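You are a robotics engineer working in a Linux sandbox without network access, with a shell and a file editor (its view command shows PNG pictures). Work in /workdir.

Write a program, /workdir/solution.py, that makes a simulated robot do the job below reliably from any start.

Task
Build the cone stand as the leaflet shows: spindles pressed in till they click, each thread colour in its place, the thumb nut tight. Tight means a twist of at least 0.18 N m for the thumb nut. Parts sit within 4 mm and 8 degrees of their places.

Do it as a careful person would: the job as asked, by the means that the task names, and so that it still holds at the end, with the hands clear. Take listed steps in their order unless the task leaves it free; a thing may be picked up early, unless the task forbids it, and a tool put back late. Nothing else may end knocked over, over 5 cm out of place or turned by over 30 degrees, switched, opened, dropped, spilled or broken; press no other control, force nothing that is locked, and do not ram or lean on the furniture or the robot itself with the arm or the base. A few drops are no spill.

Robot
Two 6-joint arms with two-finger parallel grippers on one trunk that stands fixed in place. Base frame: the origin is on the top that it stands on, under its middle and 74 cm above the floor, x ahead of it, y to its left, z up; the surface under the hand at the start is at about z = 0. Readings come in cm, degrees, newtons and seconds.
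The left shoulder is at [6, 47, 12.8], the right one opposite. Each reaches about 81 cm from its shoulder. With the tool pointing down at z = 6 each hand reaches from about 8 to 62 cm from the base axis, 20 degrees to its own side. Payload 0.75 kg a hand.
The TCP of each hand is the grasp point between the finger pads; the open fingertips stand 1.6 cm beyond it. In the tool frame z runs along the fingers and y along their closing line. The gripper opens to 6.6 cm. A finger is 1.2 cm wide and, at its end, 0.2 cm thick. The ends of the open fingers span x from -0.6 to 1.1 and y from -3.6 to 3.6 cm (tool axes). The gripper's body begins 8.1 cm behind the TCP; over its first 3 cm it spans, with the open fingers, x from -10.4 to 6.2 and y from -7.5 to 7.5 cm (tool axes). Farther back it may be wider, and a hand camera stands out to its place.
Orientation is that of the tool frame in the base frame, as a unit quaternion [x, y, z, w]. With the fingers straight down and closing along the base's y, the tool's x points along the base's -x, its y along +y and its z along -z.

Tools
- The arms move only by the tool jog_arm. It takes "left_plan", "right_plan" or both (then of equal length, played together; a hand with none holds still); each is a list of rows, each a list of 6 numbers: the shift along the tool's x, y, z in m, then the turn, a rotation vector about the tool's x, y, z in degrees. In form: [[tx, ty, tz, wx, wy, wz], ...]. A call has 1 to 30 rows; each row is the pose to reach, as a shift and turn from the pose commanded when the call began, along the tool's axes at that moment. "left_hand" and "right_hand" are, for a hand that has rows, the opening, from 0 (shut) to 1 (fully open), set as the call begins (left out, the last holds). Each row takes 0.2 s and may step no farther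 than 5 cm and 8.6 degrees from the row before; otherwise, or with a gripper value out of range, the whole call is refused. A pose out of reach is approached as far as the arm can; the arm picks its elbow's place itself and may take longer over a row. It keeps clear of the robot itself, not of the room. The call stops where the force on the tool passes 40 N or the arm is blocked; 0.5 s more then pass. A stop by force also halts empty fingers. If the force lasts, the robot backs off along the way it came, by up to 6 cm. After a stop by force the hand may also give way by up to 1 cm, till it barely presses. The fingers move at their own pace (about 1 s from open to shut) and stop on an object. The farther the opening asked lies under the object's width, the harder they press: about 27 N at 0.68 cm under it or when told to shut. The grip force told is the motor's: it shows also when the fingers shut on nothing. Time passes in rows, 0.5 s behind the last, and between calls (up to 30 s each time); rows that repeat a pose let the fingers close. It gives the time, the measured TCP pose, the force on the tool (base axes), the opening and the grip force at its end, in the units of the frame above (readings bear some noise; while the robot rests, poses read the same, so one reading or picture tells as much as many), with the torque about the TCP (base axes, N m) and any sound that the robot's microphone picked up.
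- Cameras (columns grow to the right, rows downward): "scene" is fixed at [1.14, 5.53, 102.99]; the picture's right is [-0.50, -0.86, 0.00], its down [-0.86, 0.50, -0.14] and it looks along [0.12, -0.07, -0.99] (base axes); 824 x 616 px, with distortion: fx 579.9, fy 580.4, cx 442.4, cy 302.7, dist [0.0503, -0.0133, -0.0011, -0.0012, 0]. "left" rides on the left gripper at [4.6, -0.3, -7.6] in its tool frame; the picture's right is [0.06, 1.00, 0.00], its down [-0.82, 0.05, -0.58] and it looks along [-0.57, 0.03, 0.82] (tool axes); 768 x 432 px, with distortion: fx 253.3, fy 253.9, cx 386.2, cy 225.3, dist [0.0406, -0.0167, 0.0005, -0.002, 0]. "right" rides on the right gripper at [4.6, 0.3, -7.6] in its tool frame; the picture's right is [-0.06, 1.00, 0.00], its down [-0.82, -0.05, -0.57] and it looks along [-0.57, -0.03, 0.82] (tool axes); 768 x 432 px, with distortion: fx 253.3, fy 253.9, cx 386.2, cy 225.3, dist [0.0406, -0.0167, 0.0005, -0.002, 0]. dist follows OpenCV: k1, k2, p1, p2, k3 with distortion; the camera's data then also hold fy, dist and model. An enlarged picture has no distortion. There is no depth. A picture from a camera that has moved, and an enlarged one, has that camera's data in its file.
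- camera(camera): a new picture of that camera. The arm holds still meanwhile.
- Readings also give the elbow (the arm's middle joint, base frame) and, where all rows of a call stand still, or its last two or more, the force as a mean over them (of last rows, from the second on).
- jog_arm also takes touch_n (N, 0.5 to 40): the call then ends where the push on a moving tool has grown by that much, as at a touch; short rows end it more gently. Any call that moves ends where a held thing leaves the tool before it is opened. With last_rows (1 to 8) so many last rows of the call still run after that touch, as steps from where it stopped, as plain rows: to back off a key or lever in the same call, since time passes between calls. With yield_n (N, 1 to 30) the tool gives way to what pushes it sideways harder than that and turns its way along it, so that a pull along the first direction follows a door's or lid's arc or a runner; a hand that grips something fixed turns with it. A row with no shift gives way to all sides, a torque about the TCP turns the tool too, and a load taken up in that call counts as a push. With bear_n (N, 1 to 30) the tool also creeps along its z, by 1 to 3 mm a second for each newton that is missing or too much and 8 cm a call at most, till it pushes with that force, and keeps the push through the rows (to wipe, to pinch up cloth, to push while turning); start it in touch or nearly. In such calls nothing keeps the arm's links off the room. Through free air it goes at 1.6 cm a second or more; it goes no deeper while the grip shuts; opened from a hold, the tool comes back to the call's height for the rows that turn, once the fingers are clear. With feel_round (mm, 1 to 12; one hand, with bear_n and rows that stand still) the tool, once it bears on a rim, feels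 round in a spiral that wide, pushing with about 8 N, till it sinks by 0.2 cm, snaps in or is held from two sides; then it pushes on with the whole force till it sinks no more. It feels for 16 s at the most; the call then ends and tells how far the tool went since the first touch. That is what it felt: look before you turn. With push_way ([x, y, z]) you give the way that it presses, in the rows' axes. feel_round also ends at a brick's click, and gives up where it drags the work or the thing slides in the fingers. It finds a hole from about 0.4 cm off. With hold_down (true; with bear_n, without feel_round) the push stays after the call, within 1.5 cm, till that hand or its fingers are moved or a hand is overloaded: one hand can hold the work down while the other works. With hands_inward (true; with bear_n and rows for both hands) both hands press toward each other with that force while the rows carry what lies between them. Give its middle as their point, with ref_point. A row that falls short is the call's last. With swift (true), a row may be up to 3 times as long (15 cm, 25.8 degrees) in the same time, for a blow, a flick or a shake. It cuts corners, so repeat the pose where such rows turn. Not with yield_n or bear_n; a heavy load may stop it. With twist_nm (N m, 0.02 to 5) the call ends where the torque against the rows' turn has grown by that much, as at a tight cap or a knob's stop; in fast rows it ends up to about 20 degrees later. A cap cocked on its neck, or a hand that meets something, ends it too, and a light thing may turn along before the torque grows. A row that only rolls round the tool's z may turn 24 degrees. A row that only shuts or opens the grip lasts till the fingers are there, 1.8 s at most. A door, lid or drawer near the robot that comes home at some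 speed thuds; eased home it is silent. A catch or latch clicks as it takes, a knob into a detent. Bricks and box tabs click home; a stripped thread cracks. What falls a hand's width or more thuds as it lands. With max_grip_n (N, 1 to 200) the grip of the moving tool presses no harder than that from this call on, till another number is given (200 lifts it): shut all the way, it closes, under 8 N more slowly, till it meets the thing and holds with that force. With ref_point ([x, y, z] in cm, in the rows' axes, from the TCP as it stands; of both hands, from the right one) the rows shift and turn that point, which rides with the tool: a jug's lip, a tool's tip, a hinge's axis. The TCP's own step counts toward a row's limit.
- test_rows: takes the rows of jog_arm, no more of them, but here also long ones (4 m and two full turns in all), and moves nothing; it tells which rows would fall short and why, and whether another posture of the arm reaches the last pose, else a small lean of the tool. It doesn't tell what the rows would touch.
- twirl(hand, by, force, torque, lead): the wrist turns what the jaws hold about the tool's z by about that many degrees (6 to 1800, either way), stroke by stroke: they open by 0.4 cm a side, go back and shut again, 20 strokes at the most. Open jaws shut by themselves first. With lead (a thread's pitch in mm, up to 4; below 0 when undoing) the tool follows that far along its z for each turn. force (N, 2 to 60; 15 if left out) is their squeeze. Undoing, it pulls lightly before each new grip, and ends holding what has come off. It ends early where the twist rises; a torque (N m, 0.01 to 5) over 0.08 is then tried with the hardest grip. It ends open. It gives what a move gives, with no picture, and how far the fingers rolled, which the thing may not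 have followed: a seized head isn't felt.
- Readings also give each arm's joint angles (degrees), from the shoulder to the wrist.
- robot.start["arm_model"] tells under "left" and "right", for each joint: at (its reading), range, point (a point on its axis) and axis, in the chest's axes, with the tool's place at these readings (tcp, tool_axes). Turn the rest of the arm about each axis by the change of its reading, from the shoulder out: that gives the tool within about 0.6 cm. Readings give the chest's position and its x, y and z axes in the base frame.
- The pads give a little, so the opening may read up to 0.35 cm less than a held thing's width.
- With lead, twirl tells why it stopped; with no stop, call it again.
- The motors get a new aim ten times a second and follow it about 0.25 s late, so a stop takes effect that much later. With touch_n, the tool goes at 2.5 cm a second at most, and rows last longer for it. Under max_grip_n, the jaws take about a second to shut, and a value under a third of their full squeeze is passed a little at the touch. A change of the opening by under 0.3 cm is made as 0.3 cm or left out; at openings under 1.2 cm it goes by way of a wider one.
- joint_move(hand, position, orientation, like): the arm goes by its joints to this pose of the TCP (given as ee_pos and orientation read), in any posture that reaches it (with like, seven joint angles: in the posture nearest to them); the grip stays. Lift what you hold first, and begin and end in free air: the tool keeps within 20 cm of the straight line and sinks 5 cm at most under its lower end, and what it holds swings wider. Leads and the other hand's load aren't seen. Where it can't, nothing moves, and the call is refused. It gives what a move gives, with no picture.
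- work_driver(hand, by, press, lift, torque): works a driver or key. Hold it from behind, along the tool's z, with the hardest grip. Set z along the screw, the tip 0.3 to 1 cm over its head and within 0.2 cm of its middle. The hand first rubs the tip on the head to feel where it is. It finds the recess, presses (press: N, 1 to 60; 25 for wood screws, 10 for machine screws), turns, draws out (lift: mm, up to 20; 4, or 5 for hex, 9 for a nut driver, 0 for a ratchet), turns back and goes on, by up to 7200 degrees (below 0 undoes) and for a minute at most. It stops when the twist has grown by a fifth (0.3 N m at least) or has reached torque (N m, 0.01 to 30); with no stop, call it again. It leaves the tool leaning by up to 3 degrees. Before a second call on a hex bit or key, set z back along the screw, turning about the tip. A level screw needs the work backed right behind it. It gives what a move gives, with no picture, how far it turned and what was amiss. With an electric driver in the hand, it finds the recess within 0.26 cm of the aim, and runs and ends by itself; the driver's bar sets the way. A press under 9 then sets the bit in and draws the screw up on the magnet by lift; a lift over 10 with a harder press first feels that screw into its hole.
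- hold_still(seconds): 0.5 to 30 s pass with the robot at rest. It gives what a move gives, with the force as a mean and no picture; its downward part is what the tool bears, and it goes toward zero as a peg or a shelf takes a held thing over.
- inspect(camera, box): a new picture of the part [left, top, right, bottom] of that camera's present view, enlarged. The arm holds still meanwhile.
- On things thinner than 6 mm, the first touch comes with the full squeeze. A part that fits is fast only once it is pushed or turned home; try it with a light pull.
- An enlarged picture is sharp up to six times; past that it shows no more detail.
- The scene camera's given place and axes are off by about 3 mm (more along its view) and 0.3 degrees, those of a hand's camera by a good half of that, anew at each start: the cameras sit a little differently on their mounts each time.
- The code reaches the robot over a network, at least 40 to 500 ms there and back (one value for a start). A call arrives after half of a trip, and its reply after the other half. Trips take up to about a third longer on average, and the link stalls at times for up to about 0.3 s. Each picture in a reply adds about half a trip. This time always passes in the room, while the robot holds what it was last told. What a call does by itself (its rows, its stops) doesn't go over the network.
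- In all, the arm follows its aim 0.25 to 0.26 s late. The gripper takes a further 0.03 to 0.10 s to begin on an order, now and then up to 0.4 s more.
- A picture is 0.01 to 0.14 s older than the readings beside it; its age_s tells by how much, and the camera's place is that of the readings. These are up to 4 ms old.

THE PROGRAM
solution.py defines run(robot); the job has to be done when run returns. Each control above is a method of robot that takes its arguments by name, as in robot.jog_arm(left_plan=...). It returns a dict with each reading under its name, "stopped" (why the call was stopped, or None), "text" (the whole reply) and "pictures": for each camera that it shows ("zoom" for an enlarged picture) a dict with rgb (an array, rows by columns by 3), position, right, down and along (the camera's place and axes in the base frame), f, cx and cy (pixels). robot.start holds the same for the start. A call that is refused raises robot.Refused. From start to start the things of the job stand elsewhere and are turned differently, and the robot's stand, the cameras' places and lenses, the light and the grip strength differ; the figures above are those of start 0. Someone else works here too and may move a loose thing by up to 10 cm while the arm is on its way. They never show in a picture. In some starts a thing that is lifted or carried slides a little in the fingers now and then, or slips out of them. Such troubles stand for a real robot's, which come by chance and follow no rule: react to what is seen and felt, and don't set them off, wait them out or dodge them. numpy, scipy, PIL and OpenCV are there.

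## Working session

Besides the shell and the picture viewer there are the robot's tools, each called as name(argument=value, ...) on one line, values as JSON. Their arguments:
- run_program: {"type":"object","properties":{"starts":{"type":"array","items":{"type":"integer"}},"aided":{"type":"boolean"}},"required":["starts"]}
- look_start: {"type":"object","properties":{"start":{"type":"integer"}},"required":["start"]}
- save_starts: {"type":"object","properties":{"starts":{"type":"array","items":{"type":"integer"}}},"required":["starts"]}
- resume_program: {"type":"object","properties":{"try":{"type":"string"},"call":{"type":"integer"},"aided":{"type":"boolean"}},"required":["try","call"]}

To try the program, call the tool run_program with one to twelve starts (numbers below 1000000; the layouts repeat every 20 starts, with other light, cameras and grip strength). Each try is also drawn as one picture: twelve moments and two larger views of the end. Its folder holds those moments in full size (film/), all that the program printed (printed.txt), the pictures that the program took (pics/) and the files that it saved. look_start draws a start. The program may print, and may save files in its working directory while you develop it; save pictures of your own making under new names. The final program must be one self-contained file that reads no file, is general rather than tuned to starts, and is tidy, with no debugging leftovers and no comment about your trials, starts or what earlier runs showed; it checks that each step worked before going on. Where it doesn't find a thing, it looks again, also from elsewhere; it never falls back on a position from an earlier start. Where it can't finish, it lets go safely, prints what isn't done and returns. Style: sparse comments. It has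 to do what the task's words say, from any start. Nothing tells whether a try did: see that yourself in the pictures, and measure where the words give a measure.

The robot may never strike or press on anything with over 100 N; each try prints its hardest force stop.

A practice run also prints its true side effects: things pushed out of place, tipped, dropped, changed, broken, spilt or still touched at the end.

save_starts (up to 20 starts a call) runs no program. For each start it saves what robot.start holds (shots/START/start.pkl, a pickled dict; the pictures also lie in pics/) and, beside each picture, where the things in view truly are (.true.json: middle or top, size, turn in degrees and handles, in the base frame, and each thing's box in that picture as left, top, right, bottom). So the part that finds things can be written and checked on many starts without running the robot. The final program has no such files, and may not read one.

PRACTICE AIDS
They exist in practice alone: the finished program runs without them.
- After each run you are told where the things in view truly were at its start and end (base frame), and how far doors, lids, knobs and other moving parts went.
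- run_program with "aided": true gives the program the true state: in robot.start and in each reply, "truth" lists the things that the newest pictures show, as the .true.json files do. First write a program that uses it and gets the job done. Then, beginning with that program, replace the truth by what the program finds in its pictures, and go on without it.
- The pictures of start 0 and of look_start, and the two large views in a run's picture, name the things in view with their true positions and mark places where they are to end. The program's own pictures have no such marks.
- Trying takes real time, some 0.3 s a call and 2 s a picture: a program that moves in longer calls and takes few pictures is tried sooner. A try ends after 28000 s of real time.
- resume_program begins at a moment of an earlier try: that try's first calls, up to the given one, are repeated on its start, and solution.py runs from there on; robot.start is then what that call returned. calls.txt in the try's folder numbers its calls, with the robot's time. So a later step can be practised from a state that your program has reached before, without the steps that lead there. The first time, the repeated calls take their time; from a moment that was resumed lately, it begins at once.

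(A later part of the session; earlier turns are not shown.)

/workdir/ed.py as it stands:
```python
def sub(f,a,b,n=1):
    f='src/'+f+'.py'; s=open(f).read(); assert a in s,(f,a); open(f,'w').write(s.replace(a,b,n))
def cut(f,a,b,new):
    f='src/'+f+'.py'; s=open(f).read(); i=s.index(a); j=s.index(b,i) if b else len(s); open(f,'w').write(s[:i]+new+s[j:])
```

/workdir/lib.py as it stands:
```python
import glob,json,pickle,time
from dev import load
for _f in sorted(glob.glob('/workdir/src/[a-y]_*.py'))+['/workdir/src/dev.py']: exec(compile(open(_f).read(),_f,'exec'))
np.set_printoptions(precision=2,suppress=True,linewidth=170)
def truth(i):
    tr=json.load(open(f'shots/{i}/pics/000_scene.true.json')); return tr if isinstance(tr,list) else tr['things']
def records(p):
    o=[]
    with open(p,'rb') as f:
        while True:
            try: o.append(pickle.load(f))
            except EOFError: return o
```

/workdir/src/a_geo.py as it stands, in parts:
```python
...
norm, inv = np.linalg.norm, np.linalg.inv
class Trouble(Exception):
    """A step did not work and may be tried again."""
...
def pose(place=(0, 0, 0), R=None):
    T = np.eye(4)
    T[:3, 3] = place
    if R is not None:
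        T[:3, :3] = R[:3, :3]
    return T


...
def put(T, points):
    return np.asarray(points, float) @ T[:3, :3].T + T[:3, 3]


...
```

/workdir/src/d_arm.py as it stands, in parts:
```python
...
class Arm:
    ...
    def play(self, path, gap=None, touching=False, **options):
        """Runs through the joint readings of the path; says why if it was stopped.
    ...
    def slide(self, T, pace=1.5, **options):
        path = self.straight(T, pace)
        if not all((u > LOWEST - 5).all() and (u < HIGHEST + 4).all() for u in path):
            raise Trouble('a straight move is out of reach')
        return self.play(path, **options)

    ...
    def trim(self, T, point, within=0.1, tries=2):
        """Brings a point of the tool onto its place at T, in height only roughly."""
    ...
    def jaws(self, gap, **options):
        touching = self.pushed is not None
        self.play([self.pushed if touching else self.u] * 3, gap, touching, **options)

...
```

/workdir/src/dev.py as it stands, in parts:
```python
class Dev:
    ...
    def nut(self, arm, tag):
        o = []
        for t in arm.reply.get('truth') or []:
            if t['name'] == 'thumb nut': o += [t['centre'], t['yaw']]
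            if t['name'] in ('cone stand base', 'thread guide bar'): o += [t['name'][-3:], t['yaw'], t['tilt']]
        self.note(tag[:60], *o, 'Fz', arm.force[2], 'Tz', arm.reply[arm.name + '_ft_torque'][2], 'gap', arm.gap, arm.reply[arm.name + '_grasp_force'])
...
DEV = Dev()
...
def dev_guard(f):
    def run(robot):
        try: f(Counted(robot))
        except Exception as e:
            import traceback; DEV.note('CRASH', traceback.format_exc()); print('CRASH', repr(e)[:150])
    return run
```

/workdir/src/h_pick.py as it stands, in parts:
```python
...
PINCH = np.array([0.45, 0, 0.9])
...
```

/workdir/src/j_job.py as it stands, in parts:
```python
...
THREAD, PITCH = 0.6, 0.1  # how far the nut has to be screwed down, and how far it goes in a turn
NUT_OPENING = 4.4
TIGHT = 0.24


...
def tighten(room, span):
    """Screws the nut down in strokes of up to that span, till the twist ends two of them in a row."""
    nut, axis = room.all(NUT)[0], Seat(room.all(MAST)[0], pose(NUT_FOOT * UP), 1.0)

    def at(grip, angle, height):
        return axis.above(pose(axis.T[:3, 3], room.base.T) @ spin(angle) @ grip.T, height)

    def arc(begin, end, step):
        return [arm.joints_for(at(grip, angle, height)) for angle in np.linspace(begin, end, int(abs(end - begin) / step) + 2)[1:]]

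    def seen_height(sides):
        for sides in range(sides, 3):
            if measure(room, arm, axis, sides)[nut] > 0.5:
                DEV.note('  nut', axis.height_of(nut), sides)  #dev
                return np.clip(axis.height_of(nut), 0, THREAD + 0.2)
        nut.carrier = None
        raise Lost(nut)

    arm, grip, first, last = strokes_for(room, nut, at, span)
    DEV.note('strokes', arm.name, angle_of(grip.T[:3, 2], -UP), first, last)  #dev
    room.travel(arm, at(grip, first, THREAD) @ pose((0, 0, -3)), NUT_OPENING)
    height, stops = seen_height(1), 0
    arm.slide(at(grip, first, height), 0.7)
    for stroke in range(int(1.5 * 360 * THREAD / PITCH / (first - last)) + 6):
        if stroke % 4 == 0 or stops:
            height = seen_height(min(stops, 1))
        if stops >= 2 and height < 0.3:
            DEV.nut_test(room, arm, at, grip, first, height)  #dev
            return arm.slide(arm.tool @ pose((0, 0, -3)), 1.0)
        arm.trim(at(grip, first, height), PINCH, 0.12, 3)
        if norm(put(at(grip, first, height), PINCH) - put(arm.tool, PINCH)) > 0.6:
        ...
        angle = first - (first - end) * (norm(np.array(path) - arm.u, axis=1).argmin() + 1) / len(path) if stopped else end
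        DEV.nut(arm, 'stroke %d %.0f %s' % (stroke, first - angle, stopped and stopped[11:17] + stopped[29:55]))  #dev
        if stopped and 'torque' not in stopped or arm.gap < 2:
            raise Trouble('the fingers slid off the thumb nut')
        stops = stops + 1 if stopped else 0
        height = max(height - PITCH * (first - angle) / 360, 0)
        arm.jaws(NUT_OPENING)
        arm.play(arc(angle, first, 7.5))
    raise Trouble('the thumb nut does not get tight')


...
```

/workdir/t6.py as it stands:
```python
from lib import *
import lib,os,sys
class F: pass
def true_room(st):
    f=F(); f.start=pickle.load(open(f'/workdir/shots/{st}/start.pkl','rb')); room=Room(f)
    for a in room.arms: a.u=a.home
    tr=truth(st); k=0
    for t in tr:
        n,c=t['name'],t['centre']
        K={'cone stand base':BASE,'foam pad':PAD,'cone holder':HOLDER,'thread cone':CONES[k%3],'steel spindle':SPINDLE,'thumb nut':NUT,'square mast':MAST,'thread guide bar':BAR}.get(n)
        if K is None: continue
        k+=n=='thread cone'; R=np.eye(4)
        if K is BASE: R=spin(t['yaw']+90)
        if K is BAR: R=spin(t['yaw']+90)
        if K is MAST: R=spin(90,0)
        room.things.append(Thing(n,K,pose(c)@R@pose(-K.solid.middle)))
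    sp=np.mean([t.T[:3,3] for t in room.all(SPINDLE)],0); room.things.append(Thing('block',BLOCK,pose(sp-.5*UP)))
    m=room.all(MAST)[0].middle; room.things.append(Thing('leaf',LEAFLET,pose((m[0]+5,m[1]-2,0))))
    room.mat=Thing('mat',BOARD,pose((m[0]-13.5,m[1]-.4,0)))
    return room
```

```bash
cd /workdir && cat src/h_pick.py src/b_kinds.py
```

```text
# ---------------------------------------------------------------- grasping

PINCH = np.array([0.45, 0, 0.9])
HOVER = 5.5


class Grip:
    """A way to hold a part: the tool's pose in the part's frame."""

    def __init__(self, kind, point, width, heading, tilt, cost):
        self.T = pose(point) @ lean(heading, tilt) @ pose(-PINCH)
        self.T = raised(self.T, max(0, (0.5 if kind is NUT else 0.25) - put(self.T, FINGER)[:, 2].min()))
        self.centred = norm(point[:2]) < 1
        self.width, self.cost = width, cost + (abs(tilt) / 30) ** 1.5 + (tilt < 0)
        self.openings = {min(width + 1.3, WIDEST): 1.5, min(width + 2.2, WIDEST): 0}
        self.fits = hand_solid(round(max(self.openings), 1)).distance(self.T, kind.solid.cloud, HAND_MARGINS) > 0.15


@lru_cache(None)
def grips(kind):
    tilts = (0, 10, 20, 28, 35, 42, 50, 57, 64, 70, -10, -20, -30, -40, -50, -60) + (78, 86, 95, -70, -80, -95) * bool(kind.flanks)
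    if kind is BAR:
        spots = [((0, 0, 0.6), 2.6, 0, 0), ((-3.5, 0, 0.6), 1.3, 0, 0)]
        spots += [((-6.4, y, 0.6), 1.8, 90, abs(y) / 4) for y in (-2.8, 2.8, -6.8, 6.8)]
        found = [Grip(kind, point, width, heading + back, tilt, cost)
                 for point, width, heading, cost in spots for back in (0, 180) for tilt in tilts]
    else:
        heights, width = {SPINDLE: ((4.0, 5.5, 7.0), 1.0), PAD: ((0.5,), 5.6), HOLDER: ((3.2, 3.9), 2.8), MAST: ((13.5, 12, 15, 17), 1.4),
                          NUT: ((1.0,), 2.6)}.get(kind, ((6.6,), 4.4))
        found = [Grip(kind, (0, 0, height), width, 0, tilt, k) for k, height in enumerate(heights) for tilt in tilts]
    return [grip for grip in found if grip.fits]


def floor_under(thing):
    return np.clip(thing.corners[:, 2].min(), 0, MAT)


def pick_poses(thing, grip):
    """The poses of the tool for a grip, each with the pose from which it comes."""
    kind, floor = thing.kind, floor_under(thing)
    for end, S in product([thing.T] + [thing.T @ kind.flip] * (kind is SPINDLE and not thing.carrier), kind.spins):
        T = end @ S @ grip.T
        if T[2, 2] < -0.3 and abs(T[2, 1]) < 0.3:
            T = raised(T, np.clip(floor + 0.2 - put(T, FINGER)[:, 2].min(), 0, 0.6))
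            yield T, T @ pose((0, 0, -HOVER)), raised(T, 3.5)


class Seat:
    """Where a part goes: its pose on a carrier, and how far it slides on from the mouth."""

    def __init__(self, carrier, place, entry, drops=(0.0,)):
        self.carrier, self.place, self.entry, self.drops = carrier, place, entry, drops

    @property
    def T(self):
        return self.carrier.T @ self.place

    def above(self, T, height):
        return pose(height * self.carrier.T[:3, 2]) @ T

    def height_of(self, thing):
        return (thing.T[:3, 3] - self.T[:3, 3]) @ self.carrier.T[:3, 2]


def place_poses(kind, seat, grasp, drop=0.0):
    """The seated poses of the tool, each with the poses that it passes."""
    for S in kind.spins:
        T = seat.T @ S @ grasp
        yield seat.above(T, drop), seat.above(T, seat.entry + 2), seat.above(T, drop) @ pose((0, 0, -4))


def easiest(room, arm, options, opening, cloud, floor, limit=np.inf):
    """The option, a list of poses, with least strain and most room: (cost, its first pose)."""
    best = limit, None
    for strain, poses in options:
        if strain >= best[0]:
            break
        clear = 9
        for T in poses:
            clear = min(clear, room.clearance(arm, arm.joints_for(T), opening, cloud, floor=floor))
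            if clear < 0.3:
                break
        if clear >= 0.3 and strain + 3 * max(0, 0.8 - clear) < best[0]:
            best = strain + 3 * max(0, 0.8 - clear), poses[0]
    return best


def by_strain(arm, options):
    options = [(max(arm.strain(T) for T in poses), poses) for poses in options]
    return sorted((option for option in options if option[0] < np.inf), key=lambda option: option[0])


def placing(room, arm, kind, seat, grasp, opening, cloud, limit=np.inf):
    """The best way to seat a part: (cost, the tool's seated pose, the height over it at which to let go)."""
    best = limit, None, 0
    for drop in seat.drops:
        options = by_strain(arm, place_poses(kind, seat, grasp, drop))
        cost, T = easiest(room, arm, options, opening, cloud, MAT - 0.2, best[0] - drop)
        if T is not None:
            best = cost + drop, seat.above(T, -drop), drop
    return best


def plan(room, things, seat, limit):
    """The best way under the limit to take one of the things to the seat: its cost and (thing, arm, grip, opening, pose)."""
    kind, clouds = things[0].kind, {thing: room.cloud(but=[thing]) for thing in things}
    choices = []
    for arm, grip in product(room.arms, [grip for grip in grips(kind) if grip.cost < limit and (grip.centred or not seat.entry)]):
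        places = by_strain(arm, place_poses(kind, seat, grip.T))
        for thing in things if places else ():
            picks = by_strain(arm, pick_poses(thing, grip))
            for opening, extra in grip.openings.items() if picks else ():
                choices.append((grip.cost + extra + picks[0][0] + places[0][0], thing, arm, grip, opening, picks))
    best = None
    for bound, thing, arm, grip, opening, picks in sorted(choices, key=lambda choice: choice[0]):
        if bound >= limit:
            break
        cost = grip.cost + grip.openings[opening]
        more, T = easiest(room, arm, picks, opening, clouds[thing], floor_under(thing), limit - cost)
        if T is not None:
            cost += more
            more, at, _ = placing(room, arm, kind, seat, grip.T, min(grip.width + 1, WIDEST), clouds[thing], limit - cost)
            if at is not None:
                limit, best = cost + more, (thing, arm, grip, opening, T)
    return limit, best


def free_places(room, thing, R=None):
    """Seats on the mat with room for the thing, the roomiest and nearest first. It is tilted as R, else as it would rest."""
    kind, cloud = thing.kind, put(inv(room.mat.T), room.cloud(but=[thing]))
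    cloud = cloud[cloud[:, 2] < 3]
    if R is None:
        R = resting(kind, (0, 0), 0, kind in (SPINDLE, MAST) or bool(kind.flanks) and thing.T[2, 2] < 0.6)
    places = []
    for yaw in [0] if kind.round and R[2, 2] > 0.999 else range(0, 360, 30):
        stance = grounded(kind, spin(yaw) @ R, (0, 0), MAT)
        half = abs(put(stance, kind.solid.corners)[:, :2]).max(0)
        for place in box(range(-12, 13, 3), range(-30, 31, 3), (0,)):
            T = pose(place) @ stance
            if (abs(place[:2]) + np.minimum(half, 4) < BOARD.solid.high[:2] - 0.5).all():
                spare = kind.solid.distance(T, cloud)
                if spare > 1.5 and not room.taken(put(room.mat.T, place + 1.5 * UP), [thing]):
                    places.append((norm((put(room.mat.T, place) - thing.middle)[:2]) - 10 * spare, T))
    return [Seat(room.mat, T, 0) for _, T in sorted(places, key=lambda pair: pair[0])]


@contextmanager
def supposing(poses):
    present = {thing: thing.T for thing in poses}
    for thing in poses:
        thing.T = poses[thing]
    yield
    for thing in poses:
        thing.T = present[thing]


def stopover(room, thing, seat, later=()):
    """A place to which the thing can be taken now, and from which to its seat when things stand as they will later."""
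    cloud = room.cloud(but=[thing])
    if all(easiest(room, arm, by_strain(arm, pick_poses(thing, grip)), min(grip.openings), cloud, floor_under(thing), 20)[1] is None
           for grip, arm in product(grips(thing.kind), room.arms)):
        return None
    places = free_places(room, thing)
    best = 30, None
    for batch in (places[k::len(places) // 30 + 1] for k in range(len(places) // 30 + 1)):
        onward = []
        for place in batch:
            with supposing({**dict(later), thing: place.T}):
                onward.append(plan(room, [thing], seat, 12)[0])
        for k in np.argsort(np.floor(onward), kind='stable')[:sum(np.array(onward) < 12)][:12]:
            cost, way = plan(room, [thing], batch[k], best[0] - onward[k] - 1)
            if way:
                best = cost + onward[k], batch[k]
        if best[1]:
            DEV.cost = best[0]  #dev
            return best[1]


def sight(room, view, thing, radius, either_end=False):
    """The pose within the radius in which the thing matches the view best: the share of its edges that do, and the pose."""
    kind, screens, reaches = thing.kind, room.screens([thing]), (0.4, 0.25, 0.12, 0.08)
    found = []
    for guess in [thing.T] + [thing.T @ kind.flip] * either_end:
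        merit, seen = spot(room, view, kind, swivelled(kind, guess, 15), radius, [thing])
        if merit > 0.4:
            for T in footings(room, view, kind, seen, thing.corners[:, 2].min()):
                aslant, rod = 0.8 < T[2, 2] < 0.999, kind in (SPINDLE, MAST)
                for slide in np.arange(-3, 3.1, 0.6) if rod and abs(T[2, 2]) < 0.5 else (0,):
                    found.append(refine(view, kind, T @ pose(slide * UP), screens, 0.05 if rod else 0.2, 3 if aslant else 0.1, reaches))
            share, T = refine(view, kind, seen, screens, 0.4, 8, reaches)
            found += [(share - 0.15, T)] * (kind is not SPINDLE or T[2, 2] < 0.5)
            DEV.cands = np.array([merit, max(f[0] for f in found) if found else 0])  #dev

    def evidence(share, T):
        kept = (T[:3, 2] @ thing.T[:3, 2] > 0) - min(norm(put(T, kind.solid.middle) - thing.middle), 2) / 2
        return (share - 0.55) * visible(view, kind, T, screens) + 0.02 * kept

    return max(found, key=lambda pair: evidence(*pair), default=(0, None))


def locate(room, arm, thing, either_end=False):
    """Finds the thing again with the hand's camera."""
    near = (thing.corners[:, None] + box((-2.5, 2.5), (-2.5, 2.5), (0,))).reshape(-1, 3)
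    for radius, points in ((4 if either_end else 2.5, near), (13, None)):
        view = arm.look(points)
        share, T = sight(room, view, thing, radius, either_end)
        if share: DEV.note('locate', thing.name, DEV.cands, share, 'moved', (T - thing.T)[:3, 3], 'z', T[2, 3], 'tilt', angle_of(T[:3, 2], UP)); refine(view, thing.kind, T, room.screens([thing]), 0.01, 0.01, (0.08,)); DEV.shot(thing.name)  #dev
        if share > 0.5:
            thing.T = T
            return
    room.misses.append((thing.kind, thing.middle))
    thing.carrier = None
    raise Lost(thing)


def look_over(room, thing):
    """Finds the thing again from well above, where all of it shows."""
    for arm in sorted(room.arms, key=lambda arm: norm(arm.shoulder - thing.middle)):
        if rise_over(room, arm, thing.middle):
            return locate(room, arm, thing, thing.kind is MAST)


def close_on(arm, T, width, squeeze):
    """Goes in to T and shuts the fingers; whether they have met something that wide."""
    arm.slide(T @ pose((0, 0, -2.2)))
    arm.trim(T @ pose((0, 0, -2.2)), PINCH, 0.2, 1)
    arm.slide(T, 0.7)
    if arm.force[2] > 9:  # the fingertips stand on the table
        T = raised(T, np.clip(put(arm.tool, PINCH)[2] - put(T, PINCH)[2] + 0.15, 0.1, 0.5))
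        arm.play([arm.joints_for(raised(T, 0.3))] * 2)
    arm.trim(T, PINCH, 0.1, 3)
    DEV.note('  at', put(arm.tool, PINCH) - put(T, PINCH), 'F', arm.force)  #dev
    if norm(put(arm.tool, PINCH) - put(T, PINCH)) > 0.7:
        return False
    arm.jaws(0, max_grip_n=squeeze)
    return width - 0.8 < arm.gap < width + 0.6


def pick(room, things, seat):
    """Takes one of the things with a grip that suits the seat. Gives the arm, or None if there is no such grip."""
    if things[0].kind is MAST:
        look_over(room, things[0])
    for attempt in range(4):
        cost, choice = plan(room, things, seat, 20)
        if not choice:
            return None
        thing, arm, grip, opening, T = choice
        DEV.note('plan', thing.name, arm.name, cost, opening, 'tilt', angle_of(grip.T[:3, 2], -UP), 'at', put(grip.T, PINCH), arm.joints_for(T))  #dev
        if thing.kind.solid.distance(raised(thing.T, 3.5), room.other(arm).cloud()) < 3:
            room.park(room.other(arm))
        room.travel(arm, T @ pose((0, 0, -HOVER)), opening)
        before, middle = thing.T, thing.middle
        locate(room, arm, thing)
        T = thing.T @ inv(before) @ T
        if norm(thing.middle - middle) < 1.3 and norm(angles(thing.T @ inv(before))) < 5 + 4 * attempt and arm.strain(T) < np.inf:
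            break
    else:
        raise Trouble('the %s does not keep still' % thing.name)
    if not close_on(arm, T, grip.width, 12 if thing.kind is PAD else 200):
        arm.failures.append(arm.joints_for(T))
        arm.jaws(opening)
        arm.slide(T @ pose((0, 0, -HOVER)))
        raise Trouble('the fingers missed the %s' % thing.name)
    if thing.T[:3, 2] @ (T @ inv(grip.T))[:3, 2] < 0:
        thing.T = thing.T @ thing.kind.flip
    miss = put(inv(T), put(arm.tool, PINCH)) - PINCH
    DEV.note('grip', thing.name, arm.gap, grip.width, miss, arm.squeeze)  #dev
    arm.held, arm.grasp, arm.width = thing, inv(thing.T) @ T @ pose(miss * (1, 0, 1)), arm.gap
    thing.carrier = None
    arm.slide(raised(arm.tool, 3.5), 1.0)
    return arm


# ---------------------------------------------------------------- shapes
# An edge sample is a point, its tangent, its outward direction and a sign: 1 if brighter inside, -1 if darker.

def line(a, b, out, sign=0, step=0.5):
    a, b = np.array(a, float), np.array(b, float)
    n = max(2, int(norm(b - a) / step))
    return np.hstack([a + (b - a) * (np.arange(n)[:, None] + 0.5) / n, np.tile(np.r_[unit(b - a), out, sign], (n, 1))])


def ring(centre, radius, sign=0):
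    n = int(14 + 10 * radius)
    out = lathe((0, 1), sides=n)
    return np.c_[centre + radius * out, np.cross(UP, out), out, np.full(n, sign)]


def outline(corners, z, sign=0, step=0.5):
    """The sides of a level polygon, given counter-clockwise."""
    corners = [np.r_[corner, z] for corner in corners]
    return np.vstack([line(a, b, unit(np.cross(b - a, UP)), sign, step)
                      for a, b in zip(corners, corners[1:] + corners[:1])])


def rectangle(x, y, half_x, half_y):
    return [(x + i * half_x, y + j * half_y) for i, j in ((1, -1), (1, 1), (-1, 1), (-1, -1))]


def posts(corners, low, high, step=0.4):
    return np.vstack([line((*c, low), (*c, high), unit(np.r_[c - np.mean(corners, 0), 0]), 0, step) for c in corners])


class Kind:
    """A part's shape. Its origin is the middle of its foot, and z points up as it is built in."""

    def __init__(self, pieces, edges, tone, flanks=(), spins=(0,), spacing=0.6):
        self.solid = Solid(pieces, spacing)
        self.fixed, self.flanks, self.tone = np.vstack(edges), flanks, tone
        self.spins = [spin(a) for a in spins]
        self.round = len(spins) > 4
        self.flip = about(self.solid.middle, spin(180, 0))

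    def edges(self, eye):
        """The edge samples that are seen from the eye, with the outlines of round flanks."""
        found = [self.fixed]
        for z0, r0, z1, r1, sign in self.flanks:
            cosine = (r0 - (r0 - r1) / (z1 - z0) * (eye[2] - z0)) / (norm(eye[:2]) + 1e-9)
            for side in (-1, 1) if abs(cosine) < 1 else ():
                out = spin(heading_of(eye) + side * np.degrees(np.arccos(cosine)))[:3, 0]
                found.append(line(r0 * out + z0 * UP, r1 * out + z1 * UP, out, sign, 0.35))
        found = np.vstack(found)
        return found[~self.solid.hides(found[:, :3], eye, -0.02)]


MAT = 0.6
PLATE, SOCKET_TOP, SPINDLE_FOOT = 2.0, 5.4, 0.8
HOLES = [(-1.7, 7.8), (-1.7, 0.0), (-1.7, -7.8)]
BLOCK_HOLES = [(0, y, 0.5) for y in (-4.8, 0, 4.8)]
SOCKET = (4.7, 0.0)
SHAFT, TENON, STUD = 20.35, 21.55, 23.1
ANY = range(0, 360, 15)

BASE = Kind([box((-6.5, 6.5), (-12, 12), (0, PLATE)), box((3.33, 6.07), (-1.37, 1.37), (PLATE, SOCKET_TOP))],
            [outline(rectangle(0, 0, 6.5, 12), PLATE, 1, 0.6), outline(rectangle(0, 0, 6.5, 12), 0, 0, 1.2),
             outline(rectangle(*SOCKET, 1.37, 1.37), SOCKET_TOP, 0, 0.35),
             outline(rectangle(*SOCKET, 0.75, 0.75), SOCKET_TOP - 0.2, -1, 0.3),
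             posts(rectangle(*SOCKET, 1.37, 1.37), PLATE, SOCKET_TOP)]
            + [ring((*hole, PLATE), 0.55, -1) for hole in HOLES], 'white', spacing=0.9)
SPINDLE = Kind([lathe((0, 0.4), (0.1, 0.5), (8.4, 0.5), (8.5, 0.4))],
               [ring((0, 0, 8.5), 0.4), ring((0, 0, 8.4), 0.5), ring((0, 0, 0.1), 0.5)],
               'steel', [(0.1, 0.5, 8.4, 0.5, 0)], ANY, 0.4)
PAD = Kind([lathe((0, 2.8), (1, 2.8), sides=24)],
           [ring((0, 0, 1), 2.8), ring((0, 0, 0), 2.8), ring((0, 0, 1), 0.6, -1)], 'white', (), ANY)
HOLDER = Kind([lathe((0, 1.9), (0.3, 1.9), (4.5, 1.2))],
              [ring((0, 0, 0), 1.9, -1), ring((0, 0, 4.5), 1.2), ring((0, 0, 4.5), 0.58)],
              'black', [(0.3, 1.9, 4.5, 1.2, -1)], ANY)
CONES = [Kind([lathe((0, 2.68), (0.7, 2.68), (7.9, 2.1), (8.5, 1.75)), lathe((8.5, 1.25), (9.6, 1.13))],
              [ring((0, 0, 0), 2.68), ring((0, 0, 9.6), 1.13, 1), ring((0, 0, 9.6), 0.9, -1)],
              tone, [(0.7, 2.68, 7.9, 2.1, 0)], ANY) for tone in ('red', 'yellow', 'blue')]
MAST = Kind([box((-0.7, 0.7), (-0.7, 0.7), (0, SHAFT)), box((-0.5, 0.5), (-0.5, 0.5), (SHAFT, TENON)),
             lathe((TENON, 0.28), (STUD, 0.28))],
            [posts(rectangle(0, 0, 0.7, 0.7), 0, SHAFT, 0.7), outline(rectangle(0, 0, 0.7, 0.7), 0, 0, 0.25),
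             outline(rectangle(0, 0, 0.7, 0.7), SHAFT, 0, 0.25), posts(rectangle(0, 0, 0.5, 0.5), SHAFT, TENON, 0.3),
             outline(rectangle(0, 0, 0.5, 0.5), TENON, 0, 0.3), ring((0, 0, STUD), 0.22, 1)],
            'steel', [(TENON, 0.28, STUD, 0.28, 0)], (0, 90, 180, 270), 0.5)
BAR_RIM = [(1.3, -1.3), (1.3, 1.3), (-1.3, 1.3), (-1.3, 0.65), (-5.5, 0.65), (-5.5, 9), (-7.3, 9),
           (-7.3, -9), (-5.5, -9), (-5.5, -0.65), (-1.3, -0.65), (-1.3, -1.3)]
BAR = Kind([put(spin(a), box((0.54, 1.3), (-1.3, 1.3), (0, 1.2))) for a in (0, 90, 180, 270)]
           + [box((-5.5, -1.3), (-0.65, 0.65), (0, 1.2)), box((-7.3, -5.5), (-9, 9), (0, 1.2))],
           [outline(BAR_RIM, 1.2), outline(BAR_RIM, 0, 0, 0.8), outline(rectangle(0, 0, 0.54, 0.54), 1.2, 0, 0.25)], 'teal')
NUT = Kind([lathe((0, 0.85), (0.48, 0.85)), lathe((0.48, 1.23), (0.58, 1.29), (1.4, 1.29), (1.5, 1.2))],
           [ring((0, 0, 0), 0.85, -1), ring((0, 0, 0.48), 1.23), ring((0, 0, 1.5), 1.2), ring((0, 0, 1.5), 0.41)],
           'black', [(0.58, 1.29, 1.4, 1.29, -1)], ANY)
BLOCK = Kind([box((-2.75, 2.75), (-7.3, 7.3), (0, 2.4))],
             [outline(rectangle(0, 0, 2.75, 7.3), 2.4), outline(rectangle(0, 0, 2.75, 7.3), 0)], 'wood', spacing=0.9)
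BOARD = Kind([box((-16.5, 16.5), (-32, 32), (0, MAT))], [outline(rectangle(0, 0, 16.5, 32), MAT, 0, 1.5)], 'grey', spacing=9)
SLOPE = spin(-60, 1)
LEAFLET = Kind([put(SLOPE, box((0, 30), (-21, 21), (-0.4, 0)))],
               [line(put(SLOPE, a), put(SLOPE, b), SLOPE[:3, :3] @ out, 1, 1.0) for a, b, out in (
                   ((0, -21, 0), (0, 21, 0), (-1, 0, 0)), ((0, 21, 0), (30, 21, 0), (0, 1, 0)),
                   ((0, -21, 0), (30, -21, 0), (0, -1, 0)), ((30, -21, 0), (30, 21, 0), (1, 0, 0)))], 'white', spacing=1.2)

TRUNK = Solid([lathe((0, 4.6), (8, 4.6)), lathe((8, 3.2), (13, 3.2)), put(pose(9 * UP) @ spin(-19, 1), lathe((0, 2.5), (52, 2.5)))], 1.2)
ARM_FOOT = Solid([lathe((0, 9), (8, 9)), lathe((8, 7.5), (18, 7.5))], 1.5)
LIMB = Solid([lathe((0, 3.5), (31, 3.5), sides=6)], 30)
RESTS = Solid([box((11.7, 15.3), (y - 0.5, y + 0.5), (MAT, 1.3)) for y in (-6.5, 6.5)])
CLUTTER = Solid([box((-12, 20), (-60, -40), (0, 8))], 1.5)  # the table past the mat's right end is not free
FINGER = np.array([(x, y, z) for z, xs, ys in ((1.6, (-0.1, 1.1), (0, 0.25)), (-1, (-1.1, 1.55), (0.15, 1.4)),
                                               (-5.3, (-2.9, 2.9), (0.6, 2.4)), (-7.7, (-2.9, 2.9), (0.6, 2.4)))
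                   for x, y in product(xs, ys)])
HAND_MARGINS = np.array([0, 0, 0.25, 0.4, 0.6, 0.6])


@lru_cache(None)
def hand_solid(gap):
    fingers = [(FINGER + (0, gap / 2, 0)) * (1, side, 1) for side in (-1, 1)]
    return Solid(fingers + [box((-3, 3), (-7.5, 7.5), (-11, -7.7)), box((3, 6.3), (-1.6, 1.6), (-12, -7.7)),
                            box((-11.5, -3), (-2.3, 2.3), (-14, -9.4)), box((-3.5, 3.5), (-3.5, 3.5), (-23, -11))], 1.5)


def finger_edges(gap):
    y = gap / 2
    return np.vstack([edge for s in (-1, 1) for edge in (
        line((1.01, s * (y + 0.18), 1.19), (1.51, s * (y + 1.38), -1.41), (1, s, 0), -1, 0.18),
        line((0.81, s * (y - 0.03), 1.69), (-0.09, s * (y - 0.03), 1.69), (0, -s, 0), -1, 0.11),
        line((-0.29, s * (y + 0.03), 1.19), (-2.31, s * (y + 0.58), -4.41), (0, -s, 0), -1, 0.25))])


class Thing:
    def __init__(self, name, kind, T, carrier=None):
        self.name, self.kind, self.T, self.carrier = name, kind, T, carrier

    @property
    def middle(self):
        return put(self.T, self.kind.solid.middle)

    @property
    def corners(self):
        return put(self.T, self.kind.solid.corners)

    def beyond(self, points):
        """How far the points lie outside the rim, along x and along y."""
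        return abs(put(inv(self.T), points)[..., :2]) - self.kind.solid.high[:2]
```

```bash
cd /workdir && cat t29.py && ls runs | tail -40 && cat m_drop.py m_plain.py
```

```text
import re,sys,numpy as np
for s in sys.argv[1:]:
    rows=[]
    for l in open('runs/%s/notes.txt'%s):
        if l.startswith(('stroke ','test')) and 'bar' in l:
            m=re.search(r'bar (\S+) (\S+) \[(.*?)\] (\S+) Fz (\S+) Tz (\S+) gap (\S+) (\S+)',l)
            if not m: continue
            rows.append((l[:9].strip(),'torque' in l,float(m[1]),float(m[4]),float(m[6]),float(m[7]),float(m[8])))
    tot=0; out=[]
    for a,b in zip(rows,rows[1:]):
        d=-((b[3]-b[2])-(a[3]-a[2])); d=(d+60)%360-60; tot+=d
        out.append('%s%s:%d%s'%(b[0].replace('stroke ','s').replace('test ','t'),'*'*b[1],tot-2000,'' if b[1] or 'back' in b[0] else '(%.2f)'%b[4]))
    print(s,rows[0][-1],' '.join(out[17:]))
014_start5
015_start19
015_start3
015_start5
016_start19
016_start3
016_start5
017_start1
017_start14
017_start17
017_start19
018_start1
018_start14
018_start17
018_start19
020_start100
020_start101
020_start103
020_start104
020_start107
020_start110
020_start111
020_start112
020_start114
020_start117
020_start118
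020_start119
021_start119
022_start102
022_start105
022_start106
022_start108
022_start109
022_start111
022_start113
022_start114
022_start115
022_start116
022_start117
022_start118
DEV.skip = {0, 2, 4, 5, 7, 8, 10, 11}; DEV.most = 99; DEV.drop = False
RNG = np.random.default_rng()
_play, _fit = Arm.play, fit
def play(self, path, gap=None, touching=False, **options):
    if DEV.drop and self.held and self.held.kind is DEV.drop and len(path) > 9:
        DEV.drop = False; k = int(RNG.integers(0, 7)); path = np.array(path)
        if k: _play(self, path[:k])
        held, self.held = self.held, None; held.T = self.tool @ inv(self.grasp)
        _play(self, [path[k]] * 3 + [path[k + 1]], min(self.gap + 1.2, WIDEST))
        self.held = held; self.follow(); self.read(self.robot.hold_still(seconds=2))
        DEV.note('DROPPED', held.name, k, held.middle, 'call', DEV.calls)
        raise self.dropped()
    return _play(self, path, gap, touching, **options)
Arm.play = play
_persist = persist
def persist(room, task, tries=5): return _persist(room, task, tries)
def fit(room, kind, seat, how):
    late = kind in (MAST, BAR, NUT)
    DEV.drop = (not late or RNG.random() < 0.25) and kind
    try: _fit(room, kind, seat, how)
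    except Trouble as e:
        DEV.note('GAVE UP', repr(e)); DEV.drop = False
        if late: raise
        leave(room); DEV.skip = set(range(12))
_look = look_again
def look_again(room, thing):
    dev_save(room, 'lost%d' % DEV.calls); _look(room, thing); DEV.note('REFOUND', thing.name, thing.middle, thing.T[:3, 2]); dev_truth('refound', [thing.name])
def nut_test(room, arm, at, grip, first, height):
    dev_save(room, 'tight')
    for twist in (0.12, 0.24, 0.32, 0.42) * (RNG.random() < 0.5):
        arm.trim(at(grip, first, height), PINCH, 0.12, 3)
        arm.play([arm.u] * 3, 0, touching=True, max_grip_n=200)
        path = [arm.joints_for(at(grip, first - a, height)) for a in range(2, 36, 2)]
        s = arm.play(path, touching=True, twist_nm=twist); DEV.nut(arm, 'test %.2f %s' % (twist, s and s[11:17] + s[29:55]))
        arm.jaws(NUT_OPENING); arm.play(path[:norm(np.array(path) - arm.u, axis=1).argmin() + 1][::-3] + path[:1] * 2); DEV.nut(arm, 'test back')
DEV.nut_test = nut_test
run = dev_guard(run)
run = dev_guard(run)
```

```bash
cd /workdir && python3 t29.py 022_start102 022_start113 022_start114 022_start115 022_start117 022_start109 020_start100 020_start101 020_start103 020_start104 021_start119; grep -h -A30 "stroke 17 " runs/022_start113/notes.txt | grep -v "trim\|gauge\|watch" | cut -c1-200 | head -40
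```

```text
022_start102 18.8 s18:-36(0.12) s19:64(0.22) s20:67(0.01) s0:69(0.02) s1:70(0.09) s2:71(0.00) s0:72(0.19) s1:73(0.20) s2*:74 s3*:74
022_start113 19.0 s18:-45(0.08) s19:63(0.19) s20:66(-0.01) s0:69(0.13) s1:70(0.12) s2:71(0.02) s0:72(0.08) s1:72(0.00) s0*:72 s1*:73 t0.12*:73 tback:73 t0.24:81(0.41) tback:81 t0.32*:82 tback:82 t0.42*:84 tback:85
022_start114 21.9 s18:-32(0.11) s19*:68 s20*:72
stroke 17 110 None ase -90. 0 bar -91. 3 [30.2, -2.0, 25.1] -112. Fz 0.4 Tz 0.06 gap 2.5 19.2
stroke 18 110 None ase -90. 0 bar -91. 2 [30.3, -2.0, 25.1] 141. Fz -0.2 Tz 0.08 gap 2.47 17.9
stroke 19 110 None ase -90. 0 bar -92. 1 [30.4, -1.9, 25.1] 32. Fz -0.4 Tz 0.19 gap 2.45 19.3
  nut 0.16 0
  !! right call 489 stopped in row 20 (right hand): the held thing left the tool; the commanded pose is now the measured one
stroke 20 75 row 20): the held thing left the ase -90. 0 bar -91. 2 [30.1, -2.8, 25.1] 30. Fz -0.5 Tz -0.01 gap 0. 0.7
TROUBLE Trouble('the fingers slid off the thumb nut') call 489
strokes right 20. 90 30
  nut 0.09 1
  nut 0.08 0
stroke 0 60 None ase -90. 0 bar -91. 2 [30.1, -2.7, 25.1] 27. Fz 0.8 Tz 0.13 gap 2.12 19.1
stroke 1 60 None ase -90. 0 bar -91. 2 [30.2, -2.7, 25.1] 26. Fz 0.3 Tz 0.12 gap 2.12 18.2Traceback (most recent call last):
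  File "/workdir/t29.py", line 13, in <module>
    print(s,rows[0][-1],' '.join(out[17:]))
            ~~~~^^^
IndexError: list index out of range
```

```bash
cd /workdir && cat ed.py && python3 - <<'EOF'
from ed import *
sub('j_job','TIGHT = 0.24\n','TWISTS = 0.17, 0.34, 0.34, 0.19  # N m: running the nut down, two pulls, and the proof that it is tight\n')
sub('j_job','''    """Screws the nut down in strokes of up to that span, till the twist ends two of them in a row."""''','''    """Screws the nut down in strokes of up to that span, pulls it tight and tries whether it stands the twist."""''')
cut('j_job','''    height, stops = seen_height(1), 0
''','''    raise Trouble('the thumb nut does not get tight')''','''    height, stage = seen_height(1), 0
    arm.slide(at(grip, first, height), 0.7)
    for stroke in range(int(1.5 * 360 * THREAD / PITCH / (first - last)) + 12):
        if stage == 1 or stage == stroke % 4 == 0:
            height = seen_height(stage)
            stage *= int(height < 0.3)
        arm.trim(at(grip, first, height), PINCH, 0.12, 3)
        if norm(put(at(grip, first, height), PINCH) - put(arm.tool, PINCH)) > 0.6:
            raise Trouble('the hand does not get to the thumb nut')
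        arm.play([arm.u] * 3, 0, touching=True, max_grip_n=200)
        if not 2 < arm.gap < 3:
            raise Trouble('the fingers missed the thumb nut')
        end = first - 40 if stage else last
        path = arc(first, end, 4)
        stopped = arm.play(path + path[-1:], touching=True, twist_nm=TWISTS[stage])
        angle = first - (first - end) * (norm(np.array(path) - arm.u, axis=1).argmin() + 1) / len(path) if stopped else end
        DEV.nut(arm, 'stroke %d %d %.0f %s' % (stroke, stage, first - angle, stopped and stopped[11:17] + stopped[29:55]))  #dev
        if stopped and 'torque' not in stopped or arm.gap < 2:
            raise Trouble('the fingers slid off the thumb nut')
        stage = stage + 1 if stopped or stage in (1, 2) else 0
        height = max(height - PITCH * (first - angle) / 360, 0)
        arm.jaws(NUT_OPENING)
        arm.play(arc(angle, first, 7.5))
        if stage == len(TWISTS):
            DEV.nut(arm, 'stroke end')  #dev
            return arm.slide(arm.tool @ pose((0, 0, -3)), 1.0)
''')
EOF
sed -n 25,75p src/j_job.py
```

```text
def sub(f,a,b,n=1):
    f='src/'+f+'.py'; s=open(f).read(); assert a in s,(f,a); open(f,'w').write(s.replace(a,b,n))
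def cut(f,a,b,new):
    f='src/'+f+'.py'; s=open(f).read(); i=s.index(a); j=s.index(b,i) if b else len(s); open(f,'w').write(s[:i]+new+s[j:])


def tighten(room, span):
    """Screws the nut down in strokes of up to that span, pulls it tight and tries whether it stands the twist."""
    nut, axis = room.all(NUT)[0], Seat(room.all(MAST)[0], pose(NUT_FOOT * UP), 1.0)

    def at(grip, angle, height):
        return axis.above(pose(axis.T[:3, 3], room.base.T) @ spin(angle) @ grip.T, height)

    def arc(begin, end, step):
        return [arm.joints_for(at(grip, angle, height)) for angle in np.linspace(begin, end, int(abs(end - begin) / step) + 2)[1:]]

    def seen_height(sides):
        for sides in range(sides, 3):
            if measure(room, arm, axis, sides)[nut] > 0.5:
                DEV.note('  nut', axis.height_of(nut), sides)  #dev
                return np.clip(axis.height_of(nut), 0, THREAD + 0.2)
        nut.carrier = None
        raise Lost(nut)

    arm, grip, first, last = strokes_for(room, nut, at, span)
    DEV.note('strokes', arm.name, angle_of(grip.T[:3, 2], -UP), first, last)  #dev
    room.travel(arm, at(grip, first, THREAD) @ pose((0, 0, -3)), NUT_OPENING)
    height, stage = seen_height(1), 0
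    arm.slide(at(grip, first, height), 0.7)
    for stroke in range(int(1.5 * 360 * THREAD / PITCH / (first - last)) + 12):
        if stage == 1 or stage == stroke % 4 == 0:
            height = seen_height(stage)
            stage *= int(height < 0.3)
        arm.trim(at(grip, first, height), PINCH, 0.12, 3)
        if norm(put(at(grip, first, height), PINCH) - put(arm.tool, PINCH)) > 0.6:
            raise Trouble('the hand does not get to the thumb nut')
        arm.play([arm.u] * 3, 0, touching=True, max_grip_n=200)
        if not 2 < arm.gap < 3:
            raise Trouble('the fingers missed the thumb nut')
        end = first - 40 if stage else last
        path = arc(first, end, 4)
        stopped = arm.play(path + path[-1:], touching=True, twist_nm=TWISTS[stage])
        angle = first - (first - end) * (norm(np.array(path) - arm.u, axis=1).argmin() + 1) / len(path) if stopped else end
        DEV.nut(arm, 'stroke %d %d %.0f %s' % (stroke, stage, first - angle, stopped and stopped[11:17] + stopped[29:55]))  #dev
        if stopped and 'torque' not in stopped or arm.gap < 2:
            raise Trouble('the fingers slid off the thumb nut')
        stage = stage + 1 if stopped or stage in (1, 2) else 0
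        height = max(height - PITCH * (first - angle) / 360, 0)
        arm.jaws(NUT_OPENING)
        arm.play(arc(angle, first, 7.5))
        if stage == len(TWISTS):
            DEV.nut(arm, 'stroke end')  #dev
            return arm.slide(arm.tool @ pose((0, 0, -3)), 1.0)
    raise Trouble('the thumb nut does not get tight')
```

```bash
cd /workdir && cat mk.sh mn.sh notes.sh && cat build.py
```

```text
#!/bin/bash
# mk.sh "0" "117 3:4" ... two at a time
printf '%s\n' "$@" | xargs -P2 -I{} bash -c 'a="{}"; s=${a%% *}; SHOT=$SHOT timeout 540 python3 -u mock.py $a > /tmp/o$s 2>&1'
for a in "$@"; do s=${a%% *}; cut -c1-150 /tmp/o$s | head -12; grep -E 'TROUBLE|CRASH|stopover' /tmp/m$s/notes.txt | cut -c1-150; grep STATE /tmp/m$s/notes.txt | tail -1; done
#!/bin/bash
grep -v '!!' /tmp/m$1/notes.txt | sed -E 's/ +/ /g; s/\[ /[/g; s/ \]/]/g; s/([^0-9])0\.([0-9])/\1.\2/g'
#!/bin/bash
# notes.sh run [egrep-exclude]
grep -Ev "${2:-^found|^cal|^fingers|^offsets}" /workdir/runs/$1/notes.txt | sed -E 's/ +/ /g; s/\[ /[/g; s/ \]/]/g; s/([^0-9])0\.([0-9])/\1.\2/g' | cut -c1-${3:-200}
import sys,glob,re
# build.py [final] [main file]
final='final' in sys.argv
main=[a for a in sys.argv[1:] if a!='final']
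s=''.join(open(f).read() for f in sorted(glob.glob('src/[a-y]_*.py')))
if final:
    s=''.join(l for l in s.splitlines(True) if '#dev' not in l).rstrip()+'\n'
else:
    s+='\n'+open('src/dev.py').read()+''.join('\n'+open(m).read() for m in main)
open('solution.py','w').write(s); compile(s,'solution.py','exec'); print(len(s.splitlines()),'lines')
```

```bash
cd /workdir && cat > m_late.py <<'EOF'
DEV.first = 12; DEV.most = 8
run = dev_guard(run)
EOF
sed -n 1,200p mock.py | cut -c1-220; python3 build.py m_plain.py && ./mk.sh 117 101
```

```text
# rough offline stand-in for the robot: flow checks only.  mock.py START [first step] [drop=N ...]
from t6 import *
import lib
Arm.aim=lambda s,u,slack:s.forward(u)
COL={'white':(215,210,200),'steel':(170,165,160),'black':(35,35,35),'red':(170,40,45),'yellow':(190,160,50),'blue':(45,70,150),'teal':(40,120,115),'wood':(190,140,80),'grey':(115,120,128)}
@lru_cache(None)
def faces(solid):
    o=[]
    for pl in solid.planes:
        pts=solid.corners[((solid.corners@pl[:,:3].T+pl[:,3]).max(1)<.01)]
        for p in np.unique(pl.round(3),axis=0):
            f=pts[abs(pts@p[:3]+p[3])<.03]
            if len(f)>2: o.append((p,f))
    return o
def disc(c,r): return (np.r_[0,0,1,-c[2]-.01],lathe((0,r))+c)
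def sq(c,r): return (np.r_[0,0,1,-c[2]-.01],box((-r,r),(-r,r),(0,))+c)
DECAL={BASE:[disc(np.r_[h,PLATE],.55) for h in HOLES]+[sq(np.r_[SOCKET,SOCKET_TOP],.75)],PAD:[disc(UP,.6)],HOLDER:[disc(4.5*UP,.58)],NUT:[disc(1.5*UP,.41)],**{c:[disc(9.6*UP,.9)] for c in CONES}}
class Mock:
    class Refused(Exception): pass
    def __init__(s,st,drops):
        s.w=true_room(st); s.st=pickle.load(open(f'/workdir/shots/{st}/start.pkl','rb')); s.t=0; s.drops=drops; s.picks=0; s.turned=0; s.rng=np.random.default_rng(st)
        for t in s.w.things:
            if t.kind is LEAFLET: t.T=pose((s.w.mat.middle[0]+20,s.w.mat.middle[1],0))
        s.A={a.name:a for a in s.w.arms}; s.C={}
        for a in s.w.arms: a.gap=6.6; s.C[a.name]=a.tool
        s.start=s.reply(); s.start['pictures']={n:s.pic(n) for n in ('left','right')}
    def reply(s,text='',stopped=None):
        r={'chest position':s.st['chest position'],'time':s.t,'text':text,'stopped':stopped}
        for n,a in s.A.items(): r.update({n+'_ee_pos':a.tool[:3,3],n+'_orientation':Rotation.from_matrix(a.tool[:3,:3]).as_quat(),n+'_finger_gap':a.gap,n+'_contact_force':(0,0,0),n+'_ft_torque':(0,0,0),n+'_grasp_force':0
        return r
    def pic(s,n,b=None):
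        p=dict(s.st['pictures'][n]); H,W=p['rgb'].shape[:2]; T=View(p).T
        if n!='scene': T=s.A[n].tool@s.mount(n)
        f,cx,cy=p['f'],p['cx'],p['cy']
        if b: k=W/(b[2]-b[0]); f,cx,cy=f*k,(cx-b[0])*k,(cy-b[1])*k
        im=np.full((H,W,3),(185,145,95),np.float32); Z=np.full((H,W),1e4,np.float32); X,Y=np.meshgrid((np.arange(W)-cx)/f,(np.arange(H)-cy)/f)
        items=[(faces(t.kind.solid),t.T,(255,255,255) if t.kind is PAD else COL[t.kind.tone]) for t in s.w.things+[s.w.mat]]+[(DECAL[t.kind],t.T,(12,12,12)) for t in s.w.things if t.kind in DECAL]
        items+=[(faces(FING(round(a.gap,1))),a.tool,(25,25,25)) for a in s.w.arms]
        for fs,M,c in items:
            N=inv(T)@M
            for pl,pts in fs:
                P=put(N,pts); nn=N[:3,:3]@pl[:3]; d=pl[3]-nn@N[:3,3]
                if d<=0 or P[:,2].max()<.5: continue
                if P[:,2].min()<.5:
                    P=np.vstack([p_ for p_ in P if p_[2]>=.5]+[a+(b_-a)*(.5-a[2])/(b_[2]-a[2]) for a in P for b_ in P if a[2]<.5<b_[2]])
                uv=P[:,:2]/P[:,2:]*f+(cx,cy); lo=np.clip(uv.min(0),0,(W,H)).astype(int); hi=np.clip(uv.max(0)+2,0,(W,H)).astype(int)
                if (hi<=lo).any(): continue
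                m=np.zeros((hi-lo)[::-1],np.uint8); cv2.fillConvexPoly(m,cv2.convexHull((np.clip(uv-lo,-3e4,3e4)*16).astype(np.int32)),1,8,4); sl=np.s_[lo[1]:hi[1],lo[0]:hi[0]]
                z=-d/np.minimum(nn[0]*X[sl]+nn[1]*Y[sl]+nn[2],-1e-4); m=(m>0)&(z<Z[sl]); Z[sl][m]=z[m]
                im[sl][m]=np.array(c)*(.72+.3*(M[:3,:3]@pl[:3])@unit((.5,.25,.8)))
        return dict(rgb=np.clip(im+s.rng.normal(0,1.5,im.shape),0,255).astype(np.uint8),position=T[:3,3],right=T[:3,0],down=T[:3,1],along=T[:3,2],f=f,cx=cx,cy=cy)
    def hold_still(s,seconds): return s.reply()
    def mount(s,n): return s.A[n].mount
    def camera(s,camera): return {**s.reply(),'pictures':{camera:s.pic(camera)}}
    def inspect(s,camera,box): return {**s.reply(),'pictures':{'zoom':s.pic(camera,box)}}
    def seat(s,t):
        B=s.w.base.T; L=put(inv(B),t.T[:3,3]); K=t.kind
        z={SPINDLE:SPINDLE_FOOT,PAD:PLATE,MAST:PLATE,BAR:PLATE+SHAFT,NUT:PLATE+NUT_FOOT+max(THREAD-s.turned/3600,0)}.get(K,PLATE+1)
        for h in ([SOCKET] if K in (MAST,BAR,NUT) else HOLES):
            if norm(L[:2]-h)<(.45 if L[2]>z+(3 if K is MAST else 1.1) else 1.3) and t.T[2,2]>.9: return put(B,(*h,z))
    def land(s,t):
        p=s.seat(t)
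        if p is not None: t.T=pose(p,spin(heading_of(t.T[:3,0])))
        else: t.T=raised(t.T,MAT-t.corners[:,2].min())
    def jog_arm(s,left_plan=None,right_plan=None,left_hand=None,right_hand=None,twist_nm=None,**k):
        n='left' if left_plan else 'right'; rows=np.array(left_plan or right_plan); hand=left_hand if left_plan else right_hand; a=s.A[n]; s.t+=.2*len(rows)+1; text=''
        D=[nudge(r*(100,100,100,1,1,1)) for r in rows]
        for A,B in zip([np.eye(4)]+D,D):
            if norm(A[:3,3]-B[:3,3])>5 or norm(angles(inv(A)@B))>8.6: raise s.Refused('step')
        if hand is not None:
            if hand==0 and not a.held:
                P=put(a.tool,PINCH); t=min((t for t in s.w.things if t.kind is not BASE),key=lambda t:t.kind.solid.distance(t.T,P[None])-(t.kind is NUT))
                a.gap=0
                if t.kind.solid.distance(t.T,P[None])<.7:
                    a.held,a.grasp=t,inv(t.T)@a.tool; s.picks+=1; s.moves=0
                    a.gap=min(grips(t.kind),key=lambda g:norm(put(g.T,PINCH)-put(a.grasp,PINCH))).width-.05
            elif hand>0:
                if a.held: s.land(a.held); a.held=None
                a.gap=hand*6.6
        C0=s.C[n]
        for d in D:
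            old=a.tool; s.C[n]=C0@d; a.u=a.inverse(s.C[n]); a.follow(); t=a.held
            if t:
                p=s.seat(t); lift=p[2]-t.T[2,3] if p is not None else MAT-t.corners[:,2].min() if t.kind is not SPINDLE or t.T[2,2]<.9 else 0
                if lift>0:
                    a.u=a.inverse(raised(s.C[n],lift)); a.follow()
                    if t.kind is SPINDLE and p is not None: text='heard: click'
                if twist_nm:
                    s.turned-=angles(a.tool@inv(old))[2]
                    if s.turned>2190: s.C[n]=a.tool; return s.reply('','stopped in row 1 (left hand): the torque')
                s.moves+=1
                if s.picks in s.drops and s.moves>s.drops[s.picks]:
                    del s.drops[s.picks]; a.held=None; a.gap=0; s.C[n]=a.tool
                    for _ in range(99):
                        P=t.middle+s.rng.normal(0,4,3); on=s.w.base.kind.solid.distance(s.w.base.T,(P*(1,1,0)+1.6*UP)[None])<-.5
                        t.T=resting(t.kind,P,s.rng.uniform(0,360),bool(t.kind.flanks) and t.kind is not NUT,MAT+PLATE*on)
                        if t.kind.solid.distance(t.T,s.w.cloud(but=[t])+(0,0,-.15))>.1: break
                    print('DROP',t.name,t.middle,t.T[:3,2],on); return s.reply('','the held thing left the tool')
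            else:
                c=min(hand_solid(round(a.gap,1)).distance(a.tool,s.w.cloud()),9) if len(D)>6 and a.gap>0 else 9
                if c<-.3: print('HIT',n,round(c,1),a.tool[:3,3],DEV.calls)
        return s.reply(text)
@lru_cache(None)
def FING(gap): return Solid([(FINGER[:12]+(0,gap/2,0))*(1,side,1) for side in (-1,1)],9)
if __name__=='__main__':
    st=int(sys.argv[1]); m=Mock(st,{int(x.split(':')[0]):int(x.split(':')[1]) for x in sys.argv[2:]}); d='/tmp/m%d'%st; os.system('rm -rf %s; mkdir %s'%(d,d)); os.chdir(d)
    lib.fit_fingers=lambda *a:None; DEV.shot=DEV.shot if os.environ.get('SHOT') else lambda *a:None; DEV.keep=lambda *a:None; t0=time.time()
    if os.environ.get('MAIN'): exec(open('/workdir/'+os.environ['MAIN']).read(),vars(lib))
    dev_guard(lib.run)(m); print(st,'calls',DEV.calls,'sim %.0f cpu %.0f'%(m.t,time.time()-t0))
2175 lines
CRASH TypeError("can't multiply sequence by non-int of type 'numpy.bool'")
117 calls 28 sim 53 cpu 15
CRASH Traceback (most recent call last):
STATE ready call 25 time 48.6
CRASH TypeError("can't multiply sequence by non-int of type 'numpy.bool'")
101 calls 28 sim 58 cpu 9
CRASH Traceback (most recent call last):
STATE ready call 25 time 51.8
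```

```bash
cd /workdir && grep -A25 CRASH /tmp/m117/notes.txt
```

```text
CRASH Traceback (most recent call last):
  File "/workdir/src/dev.py", line 80, in run
    try: f(Counted(robot))
         ~^^^^^^^^^^^^^^^^
  File "/workdir/src/j_job.py", line 307, in run
    build(room, to_do)
    ~~~~~^^^^^^^^^^^^^
  File "/workdir/src/j_job.py", line 279, in build
    fit(room, kind, seat, how)
    ~~~^^^^^^^^^^^^^^^^^^^^^^^
  File "/workdir/src/j_job.py", line 219, in fit
    persist(room, task)
    ~~~~~~~^^^^^^^^^^^^
  File "/workdir/src/j_job.py", line 188, in persist
    return task()
  File "/workdir/src/j_job.py", line 203, in task
    arm = fetch(room, things, seat)
  File "/workdir/src/j_job.py", line 147, in fetch
    arm = pick(room, things, seat)
  File "/workdir/src/h_pick.py", line 253, in pick
    locate(room, arm, thing)
    ~~~~~~^^^^^^^^^^^^^^^^^^
  File "/workdir/src/h_pick.py", line 206, in locate
    share, T = sight(room, view, thing, radius, either_end)
               ~~~~~^^^^^^^^^^^^^^^^^^^^^^^^^^^^^^^^^^^^^^^
  File "/workdir/src/h_pick.py", line 191, in sight
```

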